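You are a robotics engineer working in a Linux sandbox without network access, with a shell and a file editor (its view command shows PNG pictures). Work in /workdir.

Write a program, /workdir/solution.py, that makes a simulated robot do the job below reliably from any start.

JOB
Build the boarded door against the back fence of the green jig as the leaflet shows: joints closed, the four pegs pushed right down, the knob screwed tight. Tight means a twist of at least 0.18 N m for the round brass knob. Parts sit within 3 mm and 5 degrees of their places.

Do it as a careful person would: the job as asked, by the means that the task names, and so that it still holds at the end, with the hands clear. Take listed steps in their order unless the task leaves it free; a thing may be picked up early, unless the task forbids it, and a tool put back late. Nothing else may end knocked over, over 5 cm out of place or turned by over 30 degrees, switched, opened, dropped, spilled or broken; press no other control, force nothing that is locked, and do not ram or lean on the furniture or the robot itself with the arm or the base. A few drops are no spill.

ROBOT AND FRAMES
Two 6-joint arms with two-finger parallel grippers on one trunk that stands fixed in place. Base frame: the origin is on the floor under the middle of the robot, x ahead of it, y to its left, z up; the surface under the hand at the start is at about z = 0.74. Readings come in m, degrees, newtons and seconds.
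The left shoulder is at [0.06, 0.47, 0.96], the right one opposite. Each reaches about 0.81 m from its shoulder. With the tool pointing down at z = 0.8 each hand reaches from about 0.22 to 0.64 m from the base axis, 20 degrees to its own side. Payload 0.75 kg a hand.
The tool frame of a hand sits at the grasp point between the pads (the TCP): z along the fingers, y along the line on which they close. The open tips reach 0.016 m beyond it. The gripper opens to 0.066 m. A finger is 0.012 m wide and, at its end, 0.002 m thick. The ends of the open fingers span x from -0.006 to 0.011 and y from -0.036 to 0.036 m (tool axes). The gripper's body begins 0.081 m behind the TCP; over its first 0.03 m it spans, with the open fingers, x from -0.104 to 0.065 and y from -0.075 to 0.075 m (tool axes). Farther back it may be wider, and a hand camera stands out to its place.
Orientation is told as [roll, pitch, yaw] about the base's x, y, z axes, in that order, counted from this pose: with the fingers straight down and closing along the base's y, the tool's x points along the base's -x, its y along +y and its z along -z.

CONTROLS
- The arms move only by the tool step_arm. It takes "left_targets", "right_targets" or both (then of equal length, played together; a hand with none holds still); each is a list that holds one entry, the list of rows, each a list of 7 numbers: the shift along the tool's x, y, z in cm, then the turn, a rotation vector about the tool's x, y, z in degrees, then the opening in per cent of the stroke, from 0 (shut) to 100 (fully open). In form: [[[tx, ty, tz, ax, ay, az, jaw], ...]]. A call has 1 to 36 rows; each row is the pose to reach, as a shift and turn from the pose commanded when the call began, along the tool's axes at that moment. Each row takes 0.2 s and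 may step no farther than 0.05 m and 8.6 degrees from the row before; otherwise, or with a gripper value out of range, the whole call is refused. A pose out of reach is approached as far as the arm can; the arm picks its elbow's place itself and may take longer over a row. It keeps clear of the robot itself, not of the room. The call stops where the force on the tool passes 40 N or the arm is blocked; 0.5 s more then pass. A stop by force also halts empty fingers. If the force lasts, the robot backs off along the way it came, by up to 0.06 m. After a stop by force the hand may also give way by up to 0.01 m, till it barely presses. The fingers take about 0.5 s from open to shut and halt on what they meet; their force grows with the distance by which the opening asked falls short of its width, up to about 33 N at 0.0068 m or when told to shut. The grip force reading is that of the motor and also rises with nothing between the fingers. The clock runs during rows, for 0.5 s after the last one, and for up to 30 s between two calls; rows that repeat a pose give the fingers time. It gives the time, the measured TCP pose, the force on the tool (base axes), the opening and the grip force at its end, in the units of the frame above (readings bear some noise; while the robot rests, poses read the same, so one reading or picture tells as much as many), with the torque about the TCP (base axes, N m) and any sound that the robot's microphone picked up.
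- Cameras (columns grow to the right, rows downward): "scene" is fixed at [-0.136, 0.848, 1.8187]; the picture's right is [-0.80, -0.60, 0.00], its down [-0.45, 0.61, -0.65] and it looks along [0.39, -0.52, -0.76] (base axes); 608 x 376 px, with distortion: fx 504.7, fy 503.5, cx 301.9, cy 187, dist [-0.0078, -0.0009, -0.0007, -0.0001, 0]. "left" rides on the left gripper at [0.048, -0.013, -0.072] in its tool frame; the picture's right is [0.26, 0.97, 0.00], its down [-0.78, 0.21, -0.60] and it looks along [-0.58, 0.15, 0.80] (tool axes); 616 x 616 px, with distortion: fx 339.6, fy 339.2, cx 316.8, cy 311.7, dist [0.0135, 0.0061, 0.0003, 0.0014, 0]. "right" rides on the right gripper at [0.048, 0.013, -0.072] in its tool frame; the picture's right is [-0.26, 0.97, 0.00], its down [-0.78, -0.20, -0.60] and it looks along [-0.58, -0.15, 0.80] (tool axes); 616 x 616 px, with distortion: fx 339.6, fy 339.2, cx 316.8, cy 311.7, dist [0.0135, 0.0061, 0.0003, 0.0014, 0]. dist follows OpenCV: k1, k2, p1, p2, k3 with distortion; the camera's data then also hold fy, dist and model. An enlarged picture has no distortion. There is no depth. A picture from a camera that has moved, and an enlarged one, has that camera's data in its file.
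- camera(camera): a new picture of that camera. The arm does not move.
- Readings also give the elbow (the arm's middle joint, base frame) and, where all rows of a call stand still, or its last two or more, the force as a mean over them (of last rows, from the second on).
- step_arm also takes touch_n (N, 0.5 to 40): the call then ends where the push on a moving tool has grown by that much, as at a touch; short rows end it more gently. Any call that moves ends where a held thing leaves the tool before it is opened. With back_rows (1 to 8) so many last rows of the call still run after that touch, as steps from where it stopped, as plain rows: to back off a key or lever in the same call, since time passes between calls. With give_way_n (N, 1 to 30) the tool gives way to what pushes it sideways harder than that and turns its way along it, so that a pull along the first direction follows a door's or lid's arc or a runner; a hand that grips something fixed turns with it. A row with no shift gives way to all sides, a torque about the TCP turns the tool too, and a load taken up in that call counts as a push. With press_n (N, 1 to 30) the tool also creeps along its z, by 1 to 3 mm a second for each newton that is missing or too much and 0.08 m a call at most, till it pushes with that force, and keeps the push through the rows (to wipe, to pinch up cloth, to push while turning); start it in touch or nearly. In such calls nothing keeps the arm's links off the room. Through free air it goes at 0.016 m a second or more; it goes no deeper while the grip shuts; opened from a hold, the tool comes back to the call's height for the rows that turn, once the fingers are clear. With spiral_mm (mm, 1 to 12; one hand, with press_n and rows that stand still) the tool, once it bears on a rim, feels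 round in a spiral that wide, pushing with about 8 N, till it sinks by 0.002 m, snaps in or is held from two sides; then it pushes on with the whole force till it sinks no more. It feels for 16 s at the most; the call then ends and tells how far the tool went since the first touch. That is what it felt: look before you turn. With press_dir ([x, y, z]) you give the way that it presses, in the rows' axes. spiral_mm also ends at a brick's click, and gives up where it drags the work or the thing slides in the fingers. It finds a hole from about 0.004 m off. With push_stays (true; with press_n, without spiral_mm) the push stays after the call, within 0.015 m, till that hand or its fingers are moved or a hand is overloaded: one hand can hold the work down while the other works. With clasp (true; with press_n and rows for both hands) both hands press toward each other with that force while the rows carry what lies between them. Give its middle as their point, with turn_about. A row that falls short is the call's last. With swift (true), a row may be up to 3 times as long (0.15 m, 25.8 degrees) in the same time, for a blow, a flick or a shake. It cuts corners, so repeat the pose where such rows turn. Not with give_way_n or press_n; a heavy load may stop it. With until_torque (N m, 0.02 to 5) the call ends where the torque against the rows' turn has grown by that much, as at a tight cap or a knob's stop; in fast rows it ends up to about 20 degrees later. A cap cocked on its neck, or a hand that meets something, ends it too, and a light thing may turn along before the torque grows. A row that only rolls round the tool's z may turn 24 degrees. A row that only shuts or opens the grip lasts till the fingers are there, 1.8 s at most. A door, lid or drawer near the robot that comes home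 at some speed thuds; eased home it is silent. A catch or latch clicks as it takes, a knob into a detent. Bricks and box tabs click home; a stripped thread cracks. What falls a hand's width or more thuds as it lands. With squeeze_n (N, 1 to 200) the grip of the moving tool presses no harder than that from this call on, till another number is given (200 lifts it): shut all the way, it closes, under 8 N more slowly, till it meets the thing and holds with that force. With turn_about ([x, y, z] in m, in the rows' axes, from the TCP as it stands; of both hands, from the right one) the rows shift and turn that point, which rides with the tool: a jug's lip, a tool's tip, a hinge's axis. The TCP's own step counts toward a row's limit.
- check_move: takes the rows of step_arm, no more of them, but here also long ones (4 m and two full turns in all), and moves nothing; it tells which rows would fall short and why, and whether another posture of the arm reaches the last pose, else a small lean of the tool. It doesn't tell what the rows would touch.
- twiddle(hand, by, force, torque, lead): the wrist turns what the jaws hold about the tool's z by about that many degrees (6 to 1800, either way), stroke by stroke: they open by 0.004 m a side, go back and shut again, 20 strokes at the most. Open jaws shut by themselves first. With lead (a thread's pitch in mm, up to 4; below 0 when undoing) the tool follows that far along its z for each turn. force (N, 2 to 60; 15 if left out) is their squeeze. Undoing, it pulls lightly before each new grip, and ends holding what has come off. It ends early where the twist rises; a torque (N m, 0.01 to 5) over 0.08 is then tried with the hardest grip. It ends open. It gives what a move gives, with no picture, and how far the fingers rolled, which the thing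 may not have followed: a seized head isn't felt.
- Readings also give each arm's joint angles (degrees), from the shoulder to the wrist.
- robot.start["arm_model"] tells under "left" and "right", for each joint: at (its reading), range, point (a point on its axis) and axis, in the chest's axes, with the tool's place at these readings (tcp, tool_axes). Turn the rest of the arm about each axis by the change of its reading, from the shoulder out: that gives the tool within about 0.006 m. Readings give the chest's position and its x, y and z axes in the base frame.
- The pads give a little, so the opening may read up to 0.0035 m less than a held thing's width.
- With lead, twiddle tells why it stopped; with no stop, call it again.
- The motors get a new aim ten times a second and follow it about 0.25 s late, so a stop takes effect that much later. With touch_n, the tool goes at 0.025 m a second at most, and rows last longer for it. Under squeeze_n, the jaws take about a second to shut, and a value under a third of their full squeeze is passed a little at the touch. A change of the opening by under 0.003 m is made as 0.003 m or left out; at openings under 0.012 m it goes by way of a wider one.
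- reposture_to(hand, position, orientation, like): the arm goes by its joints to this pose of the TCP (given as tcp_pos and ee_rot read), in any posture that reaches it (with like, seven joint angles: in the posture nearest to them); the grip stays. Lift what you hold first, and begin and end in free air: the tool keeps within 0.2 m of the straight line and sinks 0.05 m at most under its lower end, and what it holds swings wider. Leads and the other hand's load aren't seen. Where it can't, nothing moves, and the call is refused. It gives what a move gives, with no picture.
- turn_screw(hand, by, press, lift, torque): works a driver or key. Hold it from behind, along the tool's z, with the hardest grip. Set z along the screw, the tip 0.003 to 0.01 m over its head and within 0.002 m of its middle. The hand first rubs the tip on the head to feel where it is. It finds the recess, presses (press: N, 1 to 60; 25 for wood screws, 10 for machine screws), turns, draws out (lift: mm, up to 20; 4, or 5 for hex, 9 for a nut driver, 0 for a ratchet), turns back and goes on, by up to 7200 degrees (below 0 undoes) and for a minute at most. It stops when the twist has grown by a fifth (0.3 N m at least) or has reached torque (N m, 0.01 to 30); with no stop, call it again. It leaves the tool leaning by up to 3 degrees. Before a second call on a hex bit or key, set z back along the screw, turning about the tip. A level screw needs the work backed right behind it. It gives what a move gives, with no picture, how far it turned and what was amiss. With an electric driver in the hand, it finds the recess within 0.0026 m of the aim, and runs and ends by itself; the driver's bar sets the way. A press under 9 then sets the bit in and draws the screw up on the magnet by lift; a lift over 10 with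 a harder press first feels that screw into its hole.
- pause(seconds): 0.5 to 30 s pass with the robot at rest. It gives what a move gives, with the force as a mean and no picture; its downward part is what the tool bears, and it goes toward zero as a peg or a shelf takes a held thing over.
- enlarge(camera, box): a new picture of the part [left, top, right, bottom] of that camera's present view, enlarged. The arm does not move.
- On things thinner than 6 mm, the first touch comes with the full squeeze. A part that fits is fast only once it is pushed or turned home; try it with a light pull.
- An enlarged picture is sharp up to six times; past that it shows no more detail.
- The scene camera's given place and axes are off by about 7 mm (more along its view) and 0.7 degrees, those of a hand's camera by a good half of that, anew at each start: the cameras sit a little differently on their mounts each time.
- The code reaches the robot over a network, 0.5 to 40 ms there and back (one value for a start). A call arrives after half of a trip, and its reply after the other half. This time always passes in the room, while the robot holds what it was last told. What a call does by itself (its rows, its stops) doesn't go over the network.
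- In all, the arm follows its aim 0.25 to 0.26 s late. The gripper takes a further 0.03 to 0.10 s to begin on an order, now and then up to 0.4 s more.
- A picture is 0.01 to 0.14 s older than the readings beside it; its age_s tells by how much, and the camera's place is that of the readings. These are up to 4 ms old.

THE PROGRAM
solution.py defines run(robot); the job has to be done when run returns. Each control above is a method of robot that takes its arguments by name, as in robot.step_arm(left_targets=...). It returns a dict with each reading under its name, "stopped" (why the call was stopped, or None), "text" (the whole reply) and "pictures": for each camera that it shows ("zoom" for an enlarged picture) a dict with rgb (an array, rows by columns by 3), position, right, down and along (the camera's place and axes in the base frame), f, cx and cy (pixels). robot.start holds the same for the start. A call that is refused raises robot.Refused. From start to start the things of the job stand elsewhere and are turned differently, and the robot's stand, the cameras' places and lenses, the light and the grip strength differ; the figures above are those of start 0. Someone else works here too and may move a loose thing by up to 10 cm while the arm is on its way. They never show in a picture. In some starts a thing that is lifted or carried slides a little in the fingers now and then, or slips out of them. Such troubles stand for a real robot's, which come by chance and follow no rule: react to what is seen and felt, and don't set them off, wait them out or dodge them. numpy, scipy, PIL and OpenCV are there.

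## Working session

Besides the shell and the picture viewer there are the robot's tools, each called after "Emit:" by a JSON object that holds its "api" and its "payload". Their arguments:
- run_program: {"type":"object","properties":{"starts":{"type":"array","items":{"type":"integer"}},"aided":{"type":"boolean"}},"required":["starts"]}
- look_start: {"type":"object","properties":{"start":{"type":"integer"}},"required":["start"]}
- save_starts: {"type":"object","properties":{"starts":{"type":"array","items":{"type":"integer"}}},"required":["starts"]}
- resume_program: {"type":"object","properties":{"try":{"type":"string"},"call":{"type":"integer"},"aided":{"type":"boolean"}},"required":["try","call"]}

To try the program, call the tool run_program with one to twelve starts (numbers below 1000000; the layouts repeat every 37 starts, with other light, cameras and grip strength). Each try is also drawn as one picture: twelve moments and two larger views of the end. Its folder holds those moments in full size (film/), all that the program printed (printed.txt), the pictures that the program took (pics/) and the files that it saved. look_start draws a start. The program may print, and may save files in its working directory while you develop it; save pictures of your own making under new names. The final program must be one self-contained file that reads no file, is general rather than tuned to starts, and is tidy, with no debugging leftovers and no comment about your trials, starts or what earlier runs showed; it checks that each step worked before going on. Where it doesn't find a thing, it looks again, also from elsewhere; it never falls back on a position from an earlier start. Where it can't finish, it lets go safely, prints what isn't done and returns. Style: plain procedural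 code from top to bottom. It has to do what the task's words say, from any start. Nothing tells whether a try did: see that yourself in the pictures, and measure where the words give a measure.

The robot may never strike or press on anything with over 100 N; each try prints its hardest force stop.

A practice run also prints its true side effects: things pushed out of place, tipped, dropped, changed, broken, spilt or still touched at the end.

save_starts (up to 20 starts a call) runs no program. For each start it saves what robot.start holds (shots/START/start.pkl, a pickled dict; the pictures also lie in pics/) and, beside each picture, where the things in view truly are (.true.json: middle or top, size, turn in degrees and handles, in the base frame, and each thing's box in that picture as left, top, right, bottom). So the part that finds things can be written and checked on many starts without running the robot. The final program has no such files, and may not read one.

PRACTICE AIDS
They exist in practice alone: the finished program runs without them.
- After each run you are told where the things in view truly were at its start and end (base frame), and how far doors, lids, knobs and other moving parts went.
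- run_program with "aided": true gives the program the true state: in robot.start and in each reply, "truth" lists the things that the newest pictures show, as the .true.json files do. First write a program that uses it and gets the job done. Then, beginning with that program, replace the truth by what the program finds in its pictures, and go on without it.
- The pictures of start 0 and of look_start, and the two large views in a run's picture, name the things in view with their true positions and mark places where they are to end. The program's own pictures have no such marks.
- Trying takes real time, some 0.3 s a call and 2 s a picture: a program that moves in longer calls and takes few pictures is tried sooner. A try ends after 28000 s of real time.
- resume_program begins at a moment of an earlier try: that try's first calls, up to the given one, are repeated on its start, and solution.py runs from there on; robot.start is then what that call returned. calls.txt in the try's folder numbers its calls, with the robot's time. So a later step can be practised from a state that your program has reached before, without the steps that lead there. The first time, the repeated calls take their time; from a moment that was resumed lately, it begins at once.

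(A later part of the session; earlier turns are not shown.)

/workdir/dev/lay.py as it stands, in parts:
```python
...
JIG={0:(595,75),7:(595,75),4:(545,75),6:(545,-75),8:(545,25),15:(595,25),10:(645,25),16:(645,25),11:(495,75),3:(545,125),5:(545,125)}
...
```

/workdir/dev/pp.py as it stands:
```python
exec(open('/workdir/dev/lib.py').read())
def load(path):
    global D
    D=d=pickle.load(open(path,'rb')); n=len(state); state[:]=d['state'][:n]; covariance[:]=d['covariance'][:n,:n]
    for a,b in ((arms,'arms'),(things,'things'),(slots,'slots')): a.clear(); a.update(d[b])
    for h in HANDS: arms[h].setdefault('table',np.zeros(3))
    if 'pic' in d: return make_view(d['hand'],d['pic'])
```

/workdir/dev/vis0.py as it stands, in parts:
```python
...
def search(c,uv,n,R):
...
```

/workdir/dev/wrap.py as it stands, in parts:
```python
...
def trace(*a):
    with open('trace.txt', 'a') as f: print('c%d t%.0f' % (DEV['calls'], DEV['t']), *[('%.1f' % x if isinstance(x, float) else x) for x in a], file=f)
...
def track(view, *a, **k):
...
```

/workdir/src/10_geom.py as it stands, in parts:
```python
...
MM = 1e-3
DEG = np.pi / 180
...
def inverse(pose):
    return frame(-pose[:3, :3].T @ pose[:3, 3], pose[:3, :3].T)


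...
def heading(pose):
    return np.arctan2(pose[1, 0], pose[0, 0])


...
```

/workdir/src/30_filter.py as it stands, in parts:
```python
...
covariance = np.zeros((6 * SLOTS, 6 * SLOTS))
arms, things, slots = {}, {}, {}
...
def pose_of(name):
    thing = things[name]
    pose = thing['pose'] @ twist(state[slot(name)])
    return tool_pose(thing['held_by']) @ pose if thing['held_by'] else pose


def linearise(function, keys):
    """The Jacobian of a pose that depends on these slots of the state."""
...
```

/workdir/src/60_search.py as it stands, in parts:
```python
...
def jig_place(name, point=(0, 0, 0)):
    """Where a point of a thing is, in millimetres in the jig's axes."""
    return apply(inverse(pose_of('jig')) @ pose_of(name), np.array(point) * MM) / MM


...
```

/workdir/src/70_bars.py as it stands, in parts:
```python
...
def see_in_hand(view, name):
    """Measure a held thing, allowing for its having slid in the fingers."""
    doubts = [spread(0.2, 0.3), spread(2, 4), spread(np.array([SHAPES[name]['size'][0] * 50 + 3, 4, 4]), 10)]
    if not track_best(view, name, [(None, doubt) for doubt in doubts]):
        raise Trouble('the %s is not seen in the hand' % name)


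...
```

```bash
cd /workdir; export OMP_NUM_THREADS=1; cat > dev/g3.py <<'E'
exec(open('/workdir/dev/lay.py').read())
import re
for d in sorted(glob.glob('/workdir/runs/03[034]_*')):
    L=open(d+'/trace.txt').read().split('\n'); s=int(d.split('start')[1])
    k=[i for i,l in enumerate(L) if '===== plain stile' in l]
    if not k: continue
    for i in range(k[0],len(L)):
        m=re.search(r'glide \w+ \[ *([\d.]+)',L[i]); m0=re.search(r'glide \w+ \[ *([\d.]+)',L[i-1])
        if 'force on the tool' in L[i] or (m and m0 and 55<float(m[1])-float(m0[1])<80): break
    n=int(L[i].split()[0][1:]); n=max(int(p[-8:-4]) for p in glob.glob(d+'/look*.pkl') if int(p[-8:-4])<n)
    v=load(d+'/look%04d.pkl'%n); track(v,['jig']); 
    try: see_in_hand(v,'plain stile')
    except Trouble: print('unseen')
    t=[t for t in D['seen'] if t['name']=='plain stile'][0]; c=jig_place('plain stile',(0,0,10)); tc=np.array(t['centre'])*1e3-[*JIG[s],752]
    sd=np.sqrt(np.diag((J:=linearise(lambda: inverse(pose_of('jig'))@pose_of('plain stile'),list(slots)))@covariance@J.T))
    print(d[14:],n,'est-true',np.round(c-tc,1),'yaw %.1f'%(heading(pose_of('plain stile'))/DEG-heading(pose_of('jig'))/DEG),t['yaw']+180,'sd y %.1f'%(sd[0]/MM),'grip %.0f'%things['plain stile']['pose'][0,3].__mul__(1e3),L[i-1].split('miss')[-1][:22],'|',L[i].split('miss')[-1][:48])
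E
python3 dev/g3.py
```

```text
030_start10 144 est-true [-0.1  0.3 -0.1] yaw 89.9 90.0 sd y 0.3 grip 27  [-0.   0.1 -0.7] 0.2  |  [-1.1  0.1  0.4] 0.2 F [-9.5  6.   0.9] o 39.3
030_start11 124 est-true [-0.3 -1.3  0.3] yaw 89.8 90.0 sd y 0.9 grip 5  [-0.5 -0.5 -0. ] 0.2  |  [-0.9 -1.7 -0.6] 0.2 F [-5.1  5.2 -0.2] o 39.4
030_start15 127 est-true [-0.3  0.5  0.6] yaw 90.2 90.0 sd y 0.4 grip 15  [-0.1 -0.  -0.2] 0.1  |  [-0.8  0.7 -0.4] 0.1 F [-8.   5.6  0.5] o 39.2
030_start16 171 est-true [-0.6  0.6  0.4] yaw 90.0 90.0 sd y 0.3 grip 27  [-0.5  0.4 -0.4] 0.1  |  [-1.3  0.3 -1.8] 0.3 F [-10.    6.3   0.6] o 39
030_start17 173 est-true [-0.6  1.4 -0.6] yaw 89.8 90.0 sd y 0.4 grip 12  [-0.2 -0.4  0.3] 0.4  |  [-1.1  1.6 -2.2] 0.2 F [-9.4  7.1  0.1] o 39.5
030_start18 191 est-true [-0.6 -1.1 -0.4] yaw 90.4 90.0 sd y 0.4 grip 13  [ 0.1 -0.8  0.5] 0.3  |  [-0.  -1.8 -1.4] 0.4 F [-7.8 -5.   0.7] o 39.2
030_start8 152 est-true [ 0.1  1.  -0.1] yaw 90.3 90.0 sd y 0.4 grip 2  [-0.3  0.4 -0.6] 0.2  |  [ 0.5  0.9 -1.5] 0.5 F [-7.3  7.6 -0.6] o 39.3
033_start0 125 est-true [-0.8  1.1 -0.1] yaw 90.0 90.0 sd y 0.5 grip -1  [-0.6 -0.4 -0.2] 0.2  |  [-0.7  0.8 -1.6] 0.2 F [-7.7  5.7  0.8] o 39.4
033_start16 191 est-true [-0.4  1.6 -0.2] yaw 89.9 90.0 sd y 0.3 grip 25  [-0.8 -0.3 -0.6] 0.3  |  [-2.2  1.1 -2.3] 0.4 F [-10.5   6.7   2.2] o 39
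033_start3 122 est-true [-0.7 -0.7 -0. ] yaw 89.9 90.0 sd y 0.6 grip 3  [-0.4 -0.4 -0. ] 0.2  |  [-1.   0.  -0.9] 0.5 F [-7.1  6.   0.3] o 39.4
033_start4 133 est-true [-0.1  1.1  0.9] yaw 90.1 90.0 sd y 0.6 grip 2  [-0.1  0.6 -0.2] 0.5  |  [-1.1  0.3 -1.2] 0.6 F [-6.4  5.6  0.3] o 39.5
033_start5 115 est-true [-0.4  1.4  0.7] yaw 89.9 90.0 sd y 0.5 grip 4  [ 0.2  0.2 -0.9] 0.2  |  [-1.   0.6 -0.8] 0.4 F [-6.8  5.   0. ] o 39.4
033_start6 138 est-true [-0.1  0.4  0.5] yaw 89.8 90.0 sd y 0.5 grip 11  [ 0.3 -0.2  1. ] 0.3  |  [-1.1  1.3 -3. ] 0.5 F [-8.6  8.1  1.4] o 39.4
033_start9 160 est-true [ 0.   1.8 -0.3] yaw 89.5 89.0 sd y 0.4 grip 12  [ 0.3 -0.2 -0.9] 0.1  |  [-0.7  1.4 -1.2] 0.4 F [-8.1  8.1  0.6] o 39.4
034_start13 131 est-true [-0.8  0.5  0.2] yaw 90.1 90.0 sd y 0.4 grip 15  [ 0.1  0.9 -0.7] 0.3  |  [-0.1  1.  -0.3] 0.3 F [-7.8  5.9  0.6] o 39.4
034_start14 185 est-true [ 0.4 -0.   0.7] yaw 90.0 90.0 sd y 0.4 grip 11  [-0.3 -0.4  1. ] 0.3  |  [-17.8  -1.4  -2.4] 3.8 F [-23.5  22.8  11.4] o
034_start19 134 est-true [-0.   0.3 -0.2] yaw 90.0 90.0 sd y 0.4 grip 14  [ 0.5 -0.5 -0.5] 0.1  |  [-1.4  1.1 -1.7] 0.4 F [-7.1  6.4  1. ] o 39.4
034_start3 198 est-true [ 0.5 -1.1 -0.1] yaw 90.0 90.0 sd y 0.6 grip 4  [ 0.  -0.8  0.3] 0.2  |  [-2.8 -0.3 -1.8] 0.5 F [-7.7  4.6 -0.7] o 39.4
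034_start6 127 est-true [-0.4 -3.5 -0.3] yaw 90.2 90.0 sd y 1.2 grip -4  [ 0.5 -0.4  0.1] 0.1  |  [-4.8 -2.3 -1.2] 0.4 F [-7.3  7.1  1. ] o 39.4
034_start9 472 est-true [-0.   1.5 -0.2] yaw 89.9 90.0 sd y 0.4 grip 14  [-0.6  0.8 -1.2] 0.4  | c476 t1273 STOP stopped in row 14 (left hand): t
```

```bash
cd /workdir; ls; wc -l src/*.py; cat mk; cat src/60_search.py
```

```text
__pycache__
dev
ed.py
mk
pics
runs
sh.py
shots
solution.py
src
src_bak1
src_bak2
src_bak3
src_bak4
src_bak5
src_bak6
start0
   145 src/10_geom.py
   168 src/20_shapes.py
   118 src/30_filter.py
   337 src/40_vision.py
   168 src/50_motion.py
   183 src/55_plan.py
   350 src/60_search.py
    59 src/65_survey.py
   381 src/70_bars.py
   337 src/80_round.py
    94 src/90_job.py
  2340 total
#!/bin/sh
cd /workdir; cat src/*.py dev/wrap.py dev/$1.py > solution.py; python3 -m py_compile solution.py
# ------------------------------------------------------------ finding things
# Glances at the table are drawn into charts, seen from above.  A chart suggests
# where a thing is, and a close look at its edges confirms that.

CELL = 2 * MM
CORNER = np.array([0.14, -0.76])
CELLS = CORNER + CELL * np.dstack(np.mgrid[:360, :780])
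DOT = dict(size=np.zeros(3), solids=[prism(circle(0, 0, 2.5), 0, 1)])


def in_jig(x, y, z=0.0, yaw=0.0):
    """A pose given in millimetres and degrees in the jig's axes."""
    return pose_of('jig') @ frame(np.array([x, y, z]) * MM, rz(yaw * DEG))


def jig_place(name, point=(0, 0, 0)):
    """Where a point of a thing is, in millimetres in the jig's axes."""
    return apply(inverse(pose_of('jig')) @ pose_of(name), np.array(point) * MM) / MM


def sight_of(glance, points):
    """The pixels of these points in a glance, and how well it shows each."""
    camera = camera_of(glance)
    seen = apply(inverse(camera), points)
    pixels, distance = project(glance, seen), np.linalg.norm(seen, axis=-1)
    steep = (camera[2, 3] - points[..., 2]) / distance
    return pixels, (lookup(glance['clear'], pixels) * ramp(steep, 0.3, 0.8)
                    * (seen[..., 2] > 0.03) * 0.33 / distance)


def fill(image, corners, value):
    hull = cv2.convexHull((16 * corners).clip(-1e5, 1e5).round().astype(np.int32))
    cv2.fillConvexPoly(image, hull, value, shift=4)


def known_solids():
    """The colour and the corners of each solid that stands on the table, the low ones first."""
    solids = [(solid['colour'] or SHAPES[name]['colour'], apply(pose_of(name), solid['corners']))
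              for name in things if not things[name]['held_by'] for solid in SHAPES[name]['solids']]
    return sorted(solids, key=lambda solid: solid[1][:, 2].max())


def unexplained(colour):
    """The glances, less those parts where a known thing could pass for that colour."""
    alike = [corners + 5 * MM * np.sign(corners - corners.mean(0)) for own, corners in known_solids()
             if own in (colour, 'fence', 'brass', 'warm') or (colour == 'warm' and own != 'green')]
    rest = [dict(glance, clear=glance['clear'].copy()) for glance in glances]
    for glance in rest:
        to_camera = inverse(camera_of(glance))
        for corners in alike:
            seen = apply(to_camera, corners)
            if seen[:, 2].max() > 0.03:
                fill(glance['clear'], project(glance, seen), 0)
    return rest


def colour_at(views, colour, points):
    """From -1 to 1: do the views show that colour at these points?  0 if unseen."""
    total = weight = 0
    for view in views:
        pixels, share = sight_of(view, points)
        total = total + share * (lookup(view[colour], pixels) / np.float32(127.5) - 1)
        weight = weight + share
    return total / np.maximum(weight, 0.6)


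def sweep(middle, reach):
    """Look over the table around a point until it has been seen from two sides."""
    spots = np.array([in_jig(x, y, 0)[:3, 3] for x in range(-290, 200, 40) for y in range(-570, 520, 40)
                      if x < 60 or abs(y) > 200])
    spots = spots[np.linalg.norm(spots[:, :2] - middle[:2], axis=1) < reach]
    wanted = np.full(len(spots), 1.1) - sum(sight_of(glance, spots)[1] for glance in glances)
    for _ in range(16):
        if (wanted > 0.5).sum() <= 0.02 * len(spots):
            break
        near = np.linalg.norm(spots[:, None] - spots, axis=2) < 0.17
        left_first = 1 + 0.8 * spots[:, 1]
        patch = near[np.argmax(near @ wanted.clip(0, 1) * left_first)] & (wanted > 0)
        view = look_at(spots[patch], 0.33)
        track(view, ['jig'])
        wanted -= np.maximum(sight_of(glances[-1], spots)[1], 0.3 * patch)


def grown(image, cells):
    return cv2.dilate(image, cv2.getStructuringElement(cv2.MORPH_ELLIPSE, (2 * cells + 1,) * 2))


def relief(tallest=34 * MM):
    """For each cell, the height of the table or of the known things up to that tall."""
    heights = np.full(CELLS.shape[:2], TABLE, np.float32)
    for _, corners in known_solids():
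        if corners[:, 2].max() < TABLE + tallest:
            fill(heights, (corners[:, 1::-1] - CORNER[::-1]) / CELL, corners[:, 2].max())
    return heights


def height_in(heights, points):
    """What a chart of heights gives under these points."""
    rows, columns = ((points[:, :2] - CORNER) / CELL).round().clip(0, np.array(heights.shape) - 1).astype(int).T
    return heights[rows, columns].astype(float)


def chart(colour, rise):
    """Where that colour is, so high over the ground, apart from the known things."""
    picture = colour_at(unexplained(colour), colour, np.dstack([CELLS, relief() + rise]))
    if 'jig' in things:
        x, y = (CELLS - pose_of('jig')[:2, 3]).transpose(2, 0, 1)
        picture[(x < -0.33) | (y < -0.64) | (y > 0.55)] = -1
    return picture.astype(np.float32)


def best_places(picture, shape, yaws, count):
    """The merits, places and yaws at which a shape's footprint fits a chart best."""
    half = int(max(np.linalg.norm(solid['corners'], axis=1).max() for solid in shape['solids']) / CELL) + 9
    merits, turns, places = np.full(picture.shape, -9.0), np.zeros(picture.shape), []
    for yaw in yaws:
        inside = np.zeros((2 * half + 1,) * 2, np.float32)
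        for solid in shape['solids']:
            fill(inside, (solid['corners'] @ rz(yaw).T)[:, 1::-1] / CELL + half, 1)
        rim = grown(inside, 7) - grown(inside, 2)
        merit = cv2.filter2D(picture, -1, inside / inside.sum() - 0.6 * rim / rim.sum(),
                             borderType=cv2.BORDER_CONSTANT)
        turns[merit > merits] = yaw
        merits = np.maximum(merits, merit)
    for _ in range(count):
        cell = np.unravel_index(merits.argmax(), merits.shape)
        places.append((merits[cell], *CELLS[cell], turns[cell]))
        merits[np.linalg.norm(CELLS - CELLS[cell], axis=2) < 15 * MM + 0.2 * shape['size'][0]] = -9
    return places


def flat_guesses(name):
    """Likely poses of a thing that lies flat."""
    shape = SHAPES[name]
    places = best_places(chart(shape['colour'], shape['size'][2]), shape, np.arange(0, 180, 3) * DEG, 3)
    return [frame([x, y, height_in(relief(), np.array([[x, y]]))[0]], rz(yaw))
            for merit, x, y, yaw in places if merit > 0.4]


# Points on a peg or the knob and points beside it: across it and along it, in millimetres.
PROBES = {
    'peg': ([(0, z) for z in (4.3, 9.4, 14.4, 19.4, 24.5, 29, 33)], [(12, 25), (-12, 25), (0, 45), (0, -9)]),
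    'knob': ([(0, 3), (0, 12), (0, 20), (0, 27), (5, 4), (-5, 4), (11, 22), (-11, 22)],
             [(13, 4), (-13, 4), (13, 11), (-13, 11), (19, 22), (-19, 22), (0, 37), (0, -7)]),
}


def upright_or_fallen(name, spot):
    """The merit and pose at which the glances best show a peg or the knob near a spot."""
    (width, _, length), colour = SHAPES[name]['size'], SHAPES[name]['colour']
    count = 5000
    tilt = np.where(RANDOM.random(count) < 0.25, 0, RANDOM.uniform(25, 110, count).clip(0, 90)) * DEG
    bearing = RANDOM.uniform(0, 2 * np.pi, count)
    axes = np.c_[np.sin(tilt) * np.cos(bearing), np.sin(tilt) * np.sin(bearing), np.cos(tilt)]
    across = np.c_[-np.sin(bearing), np.cos(bearing), np.zeros(count)]
    feet = spot[:2] + RANDOM.normal(0, 2.5 * MM, (count, 2))
    feet -= axes[:, :2] * RANDOM.uniform(0, length, (count, 1))
    ground = height_in(relief(), feet)
    sunk = (name in PEGS) & (np.abs(ground - TABLE - 18 * MM) < MM) & (tilt == 0)
    lift = 5 * np.sin(tilt) if name in PEGS else np.maximum(8 * np.sin(tilt), 14 * np.sin(tilt) - 17 * np.cos(tilt))
    feet = np.c_[feet, ground + (lift - 12 * sunk) * MM]
    on, beside = (feet[:, None] + MM * np.array(probes) @ np.stack([across, axes], 1)
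                  for probes in PROBES[name.split()[0]])
    seen, around = colour_at(unexplained(colour), colour, on), colour_at(glances, colour, beside)
    seen[sunk, :2] = seen[sunk, 2:4]
    merit = seen.mean(1) - 0.1 * around[:, -2:].sum(1) + 0.1 * (tilt == 0)
    merit -= 0.3 * around[:, :2].max(1) if name in PEGS else 0.5 * around[:, :-2].mean(1)
    best = np.argsort(-merit)[:8]
    best = best[axes[best] @ axes[best[0]] > 0.95]
    return merit[best[0]], pointing(feet[best].mean(0), unit(axes[best].mean(0)))


def small_guesses(name):
    """Likely poses of a peg or the knob."""
    width, _, length = SHAPES[name]['size']
    spots = [place[1:3] for rise in (0.7 * length, 0.35 * length, 0.5 * width)
             for place in best_places(chart(SHAPES[name]['colour'], rise), DOT, [0], 4)]
    guesses = []
    for merit, pose in sorted((upright_or_fallen(name, np.array(spot)) for spot in spots),
                              key=lambda guess: -guess[0]):
        if merit > 0.3 and all(np.linalg.norm((pose - other)[:3, 3]) > 2 * width for other in guesses):
            guesses.append(pose)
    return guesses[:4]


def guesses_for(name):
    """Likely poses of a thing; the rose and the knob are first sought on their block's posts."""
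    guesses = []
    for x in (-30, 30) if name in ('rose', 'knob') and 'knob block' in things else ():
        pose = pose_of('knob block') @ frame([x * MM, 0, 26 * MM])
        rim = apply(pose, [(*point, SHAPES[name]['size'][2] / MM - 3) for point in circle(0, 0, 11)] * np.array(MM))
        taken = any(np.linalg.norm((pose_of(other) - pose)[:3, 3]) < 0.02 for other in ('rose', 'knob') if other in things)
        guesses.append((-1 if taken else colour_at(glances, 'warm', rim).mean(), x, pose))
    guesses = [pose for merit, _, pose in sorted(guesses, reverse=True) if merit > 0]
    return guesses + (small_guesses(name) if name in (*PEGS, 'knob') else flat_guesses(name))


def shade(view, name, points):
    """How light points of a thing are, given in millimetres; nan where they are hidden."""
    seen = apply(scene_in(view, [name])[0][1], np.reshape(points, (-1, 3)) * MM)
    pixels = project(view, seen)
    shown = (lookup(view['clear'], pixels) > 0.9) & (cast(seen, scene_in(view, things))[0] > 1)
    light = np.log(lookup(view['rgb'], pixels).clip(0).mean(1) + 3)
    return np.where(shown, light, np.nan).reshape(np.shape(points)[:-1])


def typical(values):
    return np.nanmedian(values) if np.isfinite(values).mean() > 0.3 else 0.0


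def side_evidence(view, name):
    """Above zero where the view shows the holes or the groove on the side they are drawn on."""
    if 'stile' in name:
        mirrored, holes = shade(view, name, [[(x + dx, y, 20) for x in (-110, 110) for dx in (-2, 0, 2)]
                                             for y in (-6, 6)])
        return typical(mirrored - holes)
    side = np.sign(inverse(scene_in(view, [name])[0][1])[1, 3])
    top, lip, groove = shade(view, name, [[(x, 20 * side, z) for x in range(-50, 51, 5)]
                                          for z in (17.5, 15, 11.8)])
    return side * (typical(lip - groove) - 0.045) if np.isfinite(top + groove).mean() > 0.3 else 0.0


def turn_round(name, turn, doubt):
    anchor(name, pose_of(name) @ turn, doubt)


def find_side(name, view):
    """Turn the drawing of a stile or a rail the way the part itself lies."""
    evidence = side_evidence(view, name) if 'stile' in name else 0.0
    for count, side in enumerate((1, -1, 1, -1)):
        if abs(evidence) > 0.15 or (count == 2 and abs(evidence) > 0.05):
            break
        face = apply(pose_of(name), [(x * MM, 20 * side * MM, 15 * MM) for x in (-60, 0, 60)])
        view = (look_at(face, 0.17, 35 * DEG, heading(pose_of(name)) + side * np.pi / 2)
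                if 'rail' in name else look_at(corners_of(name), 0.22))
        if track(view, [name]):
            evidence += side_evidence(view, name)
    note('side', name, evidence * 100, count)
    if evidence < 0:
        turn_round(name, frame(axes=rz(np.pi)), lying(1.5, 1))


def find_point(name):
    """Turn the drawing of a fallen peg end for end if that fits it better."""
    swap, doubt, evidence = frame(SHAPES[name]['size'] * UP, rx(np.pi)), spread(1.5, 2), 0.0
    for _ in range(3):
        view = look_at(corners_of(name), 0.13, 60 * DEG)
        for sign in (1, -1):
            evidence += sign * measure(view, [name])['found'][0]
            turn_round(name, swap, doubt)
        if abs(evidence) > 0.2:
            break
    note('point', name, evidence * 100)
    if evidence < 0:
        turn_round(name, swap, doubt)


def confirm_flat(name, guess):
    """Look closely at a guess: is the thing there, flat or propped up on something?"""
    anchor(name, guess, lying(5, 2.5))
    for _ in range(2):
        view = look_at(corners_of(name), 0.12 + 0.4 * SHAPES[name]['size'][0], 65 * DEG)
        track(view, [other for other in things if other != name])
        if track_best(view, name, [(guess, lying(5, 2.5)), (raised(guess, 6 * MM), spread(7, np.array([8, 5, 4])))], 0.65):
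            break
    else:
        return False
    if things[name]['pose'][2, 3] > guess[2, 3] and not track(look_at(corners_of(name), 0.2), [name]):
        return False
    if 'stile' in name or 'rail' in name:
        find_side(name, view)
    return True


def ways_to_lie(name, guess):
    """Poses and doubts to try for a small thing; a fallen knob may point another way."""
    if guess[2, 2] > 0.99:
        return [(guess, lying(3, 0))] + [(raised(guess, 3 * MM), spread(3, 10))] * (name == 'rose')
    middle = frame(apply(guess, SHAPES[name]['size'] * UP / 2))
    return [(middle @ frame(axes=rz(turn * DEG)) @ inverse(middle) @ guess, spread(3, np.array([10, 10, 0])))
            for turn in ([0] if name in PEGS else [0, 180, 40, -40])]


def track_small(view, name, options):
    """Track a peg, the rose or the knob; a fit that lies sunk in something is a false one."""
    before, size = (state.copy(), covariance.copy(), things[name]), SHAPES[name]['size']
    faint = name == 'knob' and pose_of(name)[2, 2] < 0.9
    if (track_best(view, name, options, 0.58 if faint else 0.7)
            and gaps(apply(pose_of(name), [0.75 * size * UP]), obstacles([name]))[0] > 0.15 * size.min()):
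        return True
    state[:], covariance[:], things[name] = before
    return False


def confirm_small(name, guess):
    """Look at a guess from several sides: do two views in a row show the thing there?"""
    middle, hit = apply(guess, SHAPES[name]['size'] * UP / 2), False
    for count in range(5):
        view = look_at(middle + 20 * MM * np.r_[np.eye(3), -np.eye(3)], 0.15, 55 * DEG)
        track(view, [other for other in things if other != name])
        if hit and track_small(view, name, [(None, spread(0, 0)), (None, spread(1.5, 6))]):
            if name in PEGS and pose_of(name)[2, 2] < 0.95:
                find_point(name)
            return True
        things.pop(name, None)
        merit, better = (1 - 0.3 * count, guess) if name == 'rose' else upright_or_fallen(name, middle)
        anchor(name, better, lying(3, 0))
        standing = ways_to_lie(name, guess) if name == 'knob' and guess[2, 2] > 0.99 else []
        hit = merit > 0.3 and track_small(view, name, standing + ways_to_lie(name, better))
        if count and not hit and merit < 0.3 + 0.25 * count:
            break
    return False


def find(name):
    """Find a thing: in the latest glances, else near where it last was, else anywhere."""
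    lost = name in things
    middle = pose_of(name if lost else 'jig')[:3, 3]
    for reach in (0.2, 0.35, 2) if lost else (0, 2, 2):
        things.pop(name, None)
        if reach:
            glances.clear()
            sweep(middle, reach)
        for guess in guesses_for(name):
            if (confirm_small if name in (*PEGS, 'rose', 'knob') else confirm_flat)(name, guess):
                return
            del things[name]
    raise Trouble('the %s cannot be found' % name)


def find_again(name):
    """Find a thing that may not be where it was; its block may have been moved with it."""
    if name in BARS and name in things and pose_of(name)[2, 3] < PLATE + 3 * MM:
        view = look_at(corners_of(name), 0.24)
        track(view, ['jig'])
        if track_best(view, name, [(None, lying(2, 1)), (None, lying(6, 5))], 0.75):
            return
    block = 'peg block' if name in PEGS else 'knob block' if name in ('rose', 'knob') else None
    lost = [name]
    if block in things and not track(look_at(corners_of(block), 0.2), [block]):
        to_block = inverse(pose_of(block))
        riders = [other for other in (*PEGS, 'knob', 'rose') if other in things
                  and np.all(np.abs(to_block @ pose_of(other))[:2, 3] < SHAPES[block]['size'][:2] / 2)]
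        for rider in riders:
            del things[rider]
        lost = [block] + riders + lost * (name not in riders)
    for other in lost:
        find(other)
```

```bash
cd /workdir; cat src/70_bars.py
```

```text
# ----------------------------------------------------------- picking things up

OPENINGS = [(0, 58 * MM), (0.2, 53 * MM), (0.6, 49 * MM), (1.2, 46 * MM)]


def plan_grip(name, grips, routes):
    """Costs, hands, grips and openings that suit a bar's place, each with its best route."""
    world, pose, options = obstacles([name]), pose_of(name), []
    for hand in HANDS:
        for cost, grip in grips:
            if strain(hand, pose @ grip) == np.inf:
                continue
            here, opening = min((trouble_at(hand, pose @ grip, opening, world, 3.5 * MM) + extra, opening)
                                for extra, opening in OPENINGS)
            there, route = min((sum(trouble_at(hand, place @ grip, OPENINGS[-1][1], world)
                                    for place in route), i) for i, route in enumerate(routes))
            cramped = gaps(apply(pose @ grip, finger_points(opening)), world).min() < 1.5 * MM
            options.append((cost + here + there + 5 * cramped, hand, grip, opening, route))
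    return options


def bar_grips(name):
    """Grips to carry a bar with: near its middle, leaning along it, and either way round."""
    best = 48 * SIDE[name.split()[0]] if 'rail' in name else 0
    return [(((along - best) / 35) ** 2 + (lean / 35) ** 2,
             tool_at(np.array([along, 0, 6.5 + abs(lean) / 20]) * MM, yaw, lean * DEG))
            for along in ([best] if best else range(-45, 46, 15))
            for lean in range(-35, 36, 7) for yaw in (0, np.pi)]


def drag_grips(name):
    """Grips that will do to drag a bar: anywhere along it, shallow, or tilted across it."""
    reach, _, top = SHAPES[name]['solids'][0]['corners'].max(0) / MM - [12, 0, 0]
    return [((along / 150) ** 2 + (lean / 45) ** 2 + extra,
             tool_at(np.array([along, 0, height]) * MM, yaw, lean * DEG, roll * DEG))
            for along in np.linspace(-reach, reach, 9) for lean in range(-36, 37, 12) for yaw in (0, np.pi)
            for extra, roll, height in ((0, 0, 7), (0.5, 0, top - 5.5), (1, -12, 10.5), (1, 12, 10.5))]


def close_on(hand, name):
    """Shut the jaws on a thing, and make sure that they stop at its width."""
    set_jaws(hand, 0)
    call('pause', seconds=0.5)
    if not -4.5 * MM < arms[hand]['opening'] - SHAPES[name]['size'][1] < 3 * MM:
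        raise Trouble('the fingers missed the ' + name)
    pose = inverse(tool_pose(hand)) @ pose_of(name)
    pose[1, 3] -= apply(pose, SHAPES[name]['size'][2] * 0.7 * UP)[1]
    anchor(name, tool_pose(hand) @ pose, spread(1.2, 1.5), hand)
    things[name]['taken_from'] = pose_of(name)


def see_in_hand(view, name):
    """Measure a held thing, allowing for its having slid in the fingers."""
    doubts = [spread(0.2, 0.3), spread(2, 4), spread(np.array([SHAPES[name]['size'][0] * 50 + 3, 4, 4]), 10)]
    if not track_best(view, name, [(None, doubt) for doubt in doubts]):
        raise Trouble('the %s is not seen in the hand' % name)


def let_go(hand, name, opening, doubt):
    pose = pose_of(name)
    set_jaws(hand, opening)
    anchor(name, pose, doubt)


def lay_flat(name, height, doubt):
    pose = pose_of(name)
    anchor(name, frame([*pose[:2, 3], height], rz(heading(pose))), doubt)


# ------------------------------------------------------------------- the bars
# For each: its place and yaws in the jig, the x from which it comes in, the x at
# which it is set down before its joint, and how far the hand can slide it.

BARS = {
    'plain stile': dict(x=-20, y=0, yaws=[90], start=-172, down=-105, held=-37),
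    'left rail': dict(x=-100, y=110, yaws=[180], start=-165, down=-135, held=-100),
    'right rail': dict(x=-100, y=-110, yaws=[0], start=-165, down=-135, held=-100),
    'first pale board': dict(x=-60, y=0, yaws=[90, -90], start=-216, down=-186, held=-77),
    'dark board': dict(x=-100, y=0, yaws=[90, -90], start=-216, down=-186, held=-117),
    'last pale board': dict(x=-140, y=0, yaws=[90, -90], start=-216, down=-186, held=-157),
    'studded stile': dict(x=-180, y=0, yaws=[-90], start=-226, down=-218, held=-196),
}
AHEAD = np.array([1.0, 0.0, 0.0])


def built_before(name):
    return list(BARS)[:list(BARS).index(name)]


def lane(name):
    """The y in the jig at which a bar meets those that are already there."""
    if name == 'plain stile':
        return 0.0
    if 'rail' in name:
        return BARS[name]['y'] + jig_place('plain stile')[1]
    return (jig_place('left rail', (60, 0, 0))[1] + jig_place('right rail', (-60, 0, 0))[1]) / 2


def grip_bar(hand, name, grip, opening):
    """Check from above that a bar is still there, and shut the jaws on it."""
    travel(hand, raised(pose_of(name) @ grip, 45 * MM))
    set_jaws(hand, opening)
    view = look(hand)
    track(view, [other for other in things if other != name])
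    if not track_loose(view, name):
        raise Trouble('the %s is not there' % name)
    go(hand, raised(pose_of(name) @ grip, 20 * MM), 1.2 * MM)
    go(hand, pose_of(name) @ grip, 2 * MM, 12 * MM)
    close_on(hand, name)


def plan_shift(hand, name, grip, routes):
    """A place where a bar has room and is in easy reach: a free drag away, or on the jig's plate."""
    world, pose, options = obstacles([name]), pose_of(name), []
    outline = SHAPES[name]['points'][SHAPES[name]['points'][:, 2] == 0] + 6 * MM * UP
    beside = MM * np.array([(x, y, 8) for x in (-48, 0, 48) for y in (-30, 30)])
    next_grips = [(taker, other) for taker in HANDS for cost, other in bar_grips(name)[::3]
                  if cost + min(sum(strain(taker, place @ other) for place in route) for route in routes) < 2.5]

    def dragged(move):
        pivot = (pose @ grip)[:3, 3]
        return frame(pivot + [*move[:2], 0], rz(move[2])) @ frame(-pivot) @ pose

    moves = RANDOM.normal(size=(3000, 3)) * [0.1, 0.1, 35 * DEG] * RANDOM.uniform(0.05, 1.1, (3000, 1))
    places = [(np.linalg.norm(move * [10, 10, 1]), dragged(move), move) for move in moves]
    if np.all(np.abs(apply(grip, TIP)) < np.array([62, 1, 8]) * MM):
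        places += [(3, in_jig(x, y, 0, yaw), None)
                   for x, y, yaw in RANDOM.uniform([-200, -70, -180], [-100, 70, 180], (600, 3))]
    for cost, place, move in places:
        x, y, _ = (place - pose_of('jig'))[:3, 3]
        if x > -0.27 and abs(y) < 0.48 and strain(hand, place @ grip) < 1.5:
            cost += 8 - gaps(apply(place, beside), world).min() / MM
            cost += 3 * min([strain(taker, place @ other) for taker, other in next_grips]
                            + [15 * np.linalg.norm(place[:3, 3] - SHOULDER[hand])])
            options.append((cost, place, move))
    least = min(gaps(apply(pose, outline), world).min() - 0.5 * MM, 5 * MM)
    for _, place, move in sorted(options, key=lambda option: option[0]):
        way = [place] if move is None else (dragged(share * move) for share in np.linspace(1, 0, 25))
        if all(gaps(apply(step, outline), world).min() > least
               and trouble_at(hand, step @ grip, 44 * MM, world, 0) < 4 for step in way):
            return place
    raise Trouble('there is no room for the ' + name)


def make_room(name, routes):
    """Bring a bar that lies hard against something, or far off, to a better place."""
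    hand, grip, opening, _ = cheapest(plan_grip(name, drag_grips(name), [[]]), 'reach the ' + name)
    place = plan_shift(hand, name, grip, routes)
    grip_bar(hand, name, grip, opening)
    note('drag', hand, grip[:3, 3] / MM, opening / MM, (place - pose_of(name))[:3, 3] / MM)
    ground = PLATE if place[2, 3] > TABLE + 6 * MM else TABLE
    if ground == PLATE:
        travel(hand, holding_at(hand, name, raised(place, 15 * MM)))
        see_in_hand(look(hand), name)
    glide(hand, holding_at(hand, name, raised(place, 1.2 * MM)), 6 * MM)
    let_go(hand, name, 56 * MM, lying(3, 3))
    lay_flat(name, ground, lying(3, 3))
    go(hand, raised(tool_pose(hand), 35 * MM), pace=12 * MM)
    find_again(name)


def take_bar(name):
    """Grip a bar so that it can be brought into its lane; gives the hand and the yaw for that."""
    bar = BARS[name]
    for shifts in range(4):
        routes = [[in_jig(x, lane(name), 0, yaw) for x in (bar['start'], bar['down'] + 19)]
                  for yaw in bar['yaws']]
        options = plan_grip(name, bar_grips(name), routes)
        note('grip', name, min([option[0] for option in options], default=99.0))
        if any(option[0] < 6 for option in options) or pose_of(name)[2, 3] > TABLE + 5 * MM or shifts == 3:
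            break
        make_room(name, routes)
    hand, grip, opening, route = cheapest(options, 'take the ' + name)
    grip_bar(hand, name, grip, opening)
    return hand, bar['yaws'][route]


def holding_at(hand, name, place):
    """The tool's pose that brings a held thing to that place."""
    return place @ inverse(pose_of(name)) @ tool_pose(hand)


def skew_of(name):
    """By how many degrees a bar is turned from the way it belongs, and that yaw."""
    return min(((wrap(heading(pose_of(name)) - heading(in_jig(0, 0, 0, yaw))) / DEG, yaw)
                for yaw in BARS[name]['yaws']), key=lambda pair: abs(pair[0]))


def engaged(name):
    """Whether a bar lies in its lane and has entered its joint."""
    x, y, z = jig_place(name)
    return x > BARS[name]['down'] + 12 and abs(y - lane(name)) < 6 and abs(z) < 3 and abs(skew_of(name)[0]) < 9


def in_lane(hand, name, x, aside=0.0, z=-1.0, skew=0.0):
    """The tool's pose that brings a held bar to that x in its lane."""
    return holding_at(hand, name, in_jig(x, lane(name) + aside, z, skew_of(name)[1] + skew))


def draw_out(hand, name):
    """Free a held bar that is caught in its lane; a wedged board is turned on until it is loose."""
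    (x, y, z), skew = jig_place(name), skew_of(name)[0]
    if BARS[name]['down'] < x < 0 and abs(y - lane(name)) < 15 and abs(z) < 3 and abs(skew) < 30:
        wedged = 'board' in name and abs(skew) > 9
        glide(hand, in_lane(hand, name, x - 40, 0, 0, 38 * np.sign(skew)) if wedged
              else in_lane(hand, name, BARS[name]['down'] - 3, z=0), 4 * MM)


def lay_in_lane(hand, name, yaw):
    """Set a held bar down before its joint, and take it again lying flat."""
    bar, fixed = BARS[name], ['jig'] + built_before(name)
    for height in (36, 12):
        travel(hand, holding_at(hand, name, in_jig(bar['start'], lane(name), height, yaw)), 3 * MM)
        view = look(hand)
        track(view, fixed)
        see_in_hand(view, name)
    go(hand, in_lane(hand, name, bar['start'], z=4), 1.2 * MM)
    glide(hand, in_lane(hand, name, bar['down'], z=3), 8 * MM)
    glide(hand, in_lane(hand, name, bar['down'], z=0.5), 3 * MM)
    let_go(hand, name, 46 * MM, lying(1.5, 1))
    lay_flat(name, PLATE, lying(1.5, 1))
    track(look(hand), fixed + [name])
    close_on(hand, name)
    note('down', jig_place(name) - [0, lane(name), 0])


def enter(hand, name):
    """Bring a held bar through the mouth of its joint; says whether it went in.

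    A board goes in with one end first, and bears on that rail while the other end follows."""
    down = BARS[name]['down']
    for side, wider in ((1, 0), (-1, 0), (1, 1.3), (-1, 1.3), (1, 2.6)):
        side *= SIDE[hand]
        stages = ([(-3.5, 1.5 + wider, 5), (7, 1.5 + wider, 5), (7.5, -3 - wider, 5), (19, -2.5, 0)]
                  if 'board' in name else [(1, 0.7 + wider, 0), (19, 0.7 + wider, 0)])
        for ahead, aside, skew in stages:
            glide(hand, in_lane(hand, name, down + ahead, side * aside, skew=side * skew), 3 * MM,
                  (ahead > 10) * AHEAD)
            note('enter', side, wider, jig_place(name) - [0, lane(name), 0], skew_of(name)[0], arms[hand]['force'])
        if jig_place(name)[0] > down + 14:
            return True
        glide(hand, in_lane(hand, name, down), 3 * MM)
    return False


def slide_in(hand, name):
    """Slide a held bar into its joint as far as the hand can go, and let go."""
    bar, moving = BARS[name], enter(hand, name)
    deepest = max([x for x in np.arange(bar['held'], bar['down'], -5)
                   if strain(hand, in_lane(hand, name, x)) < 1.2], default=bar['down'])
    while moving and jig_place(name)[0] < deepest - 2.5:
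        x = jig_place(name)[0]
        glide(hand, in_lane(hand, name, min(deepest, x + 32)), 5 * MM, AHEAD)
        note('stroke', jig_place(name) - [0, lane(name), 0], arms[hand]['force'])
        moving = jig_place(name)[0] > x + 0.7 * min(deepest - x, 32)
    if 'rail' in name and engaged(name):
        glide(hand, in_lane(hand, name, jig_place(name)[0] + 2), MM, 10 * AHEAD)
    glide(hand, in_lane(hand, name, jig_place(name)[0], 2 * np.sign(bar['y'])), MM)
    let_go(hand, name, 47 * MM, lying(1.5, 1))
    lay_flat(name, PLATE, lying(2, 1))
    go(hand, raised(tool_pose(hand), 35 * MM))


def plan_push(name, start, end, top, square):
    """The hand, opening and poses for a push; two spread fingertips keep a bar square."""
    world, options = obstacles([name]), []
    for hand in HANDS:
        for count in range(400):
            opening = 62 * MM * (square and count < 100)
            axes = (rz(heading(pose_of('jig'))) @ ry(RANDOM.uniform(-42, 42) * DEG) @ rz(count * np.pi) @ DOWN
                    if opening else random_axes(42 * DEG))
            tips = finger_points(opening, np.linspace(0, 0.8, 17)) @ axes.T
            lift = 6.5 * MM - tips[:, 2].min()
            low = tips[tips[:, 2] + lift < top * MM]
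            nose = low[low[:, 0] > low[:, 0].max() - MM].mean(0) * [1, not opening, 0]
            poses = [frame(in_jig(x, start[1])[:3, 3] + lift * UP - nose, axes)
                     for x in (start[0] - 8, end)]
            cost = trouble_at(hand, poses[0], opening, world) + strain(hand, poses[1])
            cost += 2 * axes[0, 1] ** 2 + ((axes[0, 2] - 0.3) / 0.4) ** 2 + 5 * (square and not opening)
            cost += 2 * axes[1, 2] ** 2 + 0.3 * distance_to(hand, poses[0])
            options.append((cost, hand, opening, *poses))
    return cheapest(options, 'push the ' + name)


def push(name, start, end, top, squeeze, square=False):
    """Push a bar at a point of its near face, in jig millimetres; gives how far it fell short."""
    hand, opening, behind, home = plan_push(name, start, end, top, square)
    travel(hand, raised(behind, 25 * MM))
    set_jaws(hand, opening)
    go(hand, behind, 2 * MM, 12 * MM)
    short = home[0, 3] - tool_pose(hand)[0, 3]
    for rest in np.arange(short - 30 * MM, -35 * MM, -25 * MM).clip(-1.5 * MM):
        glide(hand, shifted(home, -rest * AHEAD), 6 * MM, AHEAD)
        short = home[0, 3] - tool_pose(hand)[0, 3]
        note('push', hand, opening / MM, (tool_pose(hand)[:3, 3] - home[:3, 3]) / MM, arms[hand]['force'])
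        if rest < 0 or short > rest + 9 * MM:
            break
    if squeeze and short < 6 * MM:
        glide(hand, shifted(home, (3 * MM - short) * AHEAD), MM, squeeze * AHEAD)
        note('squeeze', hand, (tool_pose(hand)[:3, 3] - home[:3, 3]) / MM, arms[hand]['force'])
        short = home[0, 3] - tool_pose(hand)[0, 3]
    glide(hand, shifted(tool_pose(hand), -8 * MM * AHEAD), 4 * MM)
    go(hand, raised(tool_pose(hand), 30 * MM), 4 * MM)
    return short / MM


def track_in_jig(view, name):
    """Track a bar that may have shifted in its lane; a fit beyond its place is a false one."""
    before = pose_of(name)
    if track_loose(view, name) and jig_place(name)[0] < BARS[name]['x'] + 2.5:
        return True
    anchor(name, before, lying(2, 1))
    return False


def inspect(name):
    """Measure a bar that is in the jig, together with those that are there before it."""
    names = built_before(name) + [name]
    for other in names:
        loosen(other, lying(1, 0.5))
    for _ in range(4):
        view = look_at(corners_of(*names), 0.26)
        seen = track(view, ['jig'] + names, 0.7)
        seen += [other for other in names if other not in seen and track_in_jig(view, other)]
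        if name in seen:
            return
    raise Trouble('the %s is not where it was put' % name)


def shortfalls(name):
    """How far from home a cross bar is 70 mm to the left and to the right of its middle."""
    places = np.array([jig_place(name, (along, 0, 0)) for along in (-70, 70)])
    return BARS[name]['x'] - places[np.argsort(-places[:, 1]), 0]


def seat_bar(name):
    """Push a cross bar home: at its middle while it is square, else at the end that lags."""
    bar, top = BARS[name], SHAPES[name]['size'][2] / MM
    for _ in range(8):
        short = shortfalls(name)
        if short.max() < 1.5:
            return
        if not engaged(name):
            break
        side = np.sign(short[0] - short[1]) * (np.ptp(short) > min(6, short.min() + 1))
        behind, goal = (short.max(), max(0, short.min() - 3)) if side else (short.mean() + np.ptp(short) / 4, 0)
        left = goal + max(0, push(name, (bar['x'] - 20 - behind, lane(name) + 70 * side),
                                  bar['x'] - 20 - goal, top, 0 if goal > 2 else 12, not side))
        short = np.array([short[0] if side < 0 else left, short[1] if side > 0 else left])
        anchor(name, in_jig(bar['x'] - short.mean(), lane(name), 0,
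                            skew_of(name)[1] + (short[0] - short[1]) / 140 / DEG), lying(2, 1.5))
        inspect(name)
        note('seat', side, behind, goal, left, '->', shortfalls(name))
    raise Trouble('the %s does not go home' % name)


def seat_rail(name):
    """Push a rail home by its free tenon."""
    for _ in range(4):
        x, y, _ = jig_place(name)
        note('rail', x - jig_place('plain stile')[0], y - lane(name))
        if x > BARS[name]['x'] - 1.5:
            return
        if not engaged(name):
            break
        left = push(name, (x - 90, y), BARS[name]['x'] - 90, 13, 12)
        anchor(name, in_jig(BARS[name]['x'] - max(0, left), y, 0, skew_of(name)[1]), lying(2, 1.5))
        inspect(name)
    raise Trouble('the %s does not go home' % name)


def fit_bar(name):
    if not engaged(name):
        hand, yaw = take_bar(name)
        draw_out(hand, name)
        lay_in_lane(hand, name, yaw)
        slide_in(hand, name)
    inspect(name)
    (seat_rail if 'rail' in name else seat_bar)(name)
```

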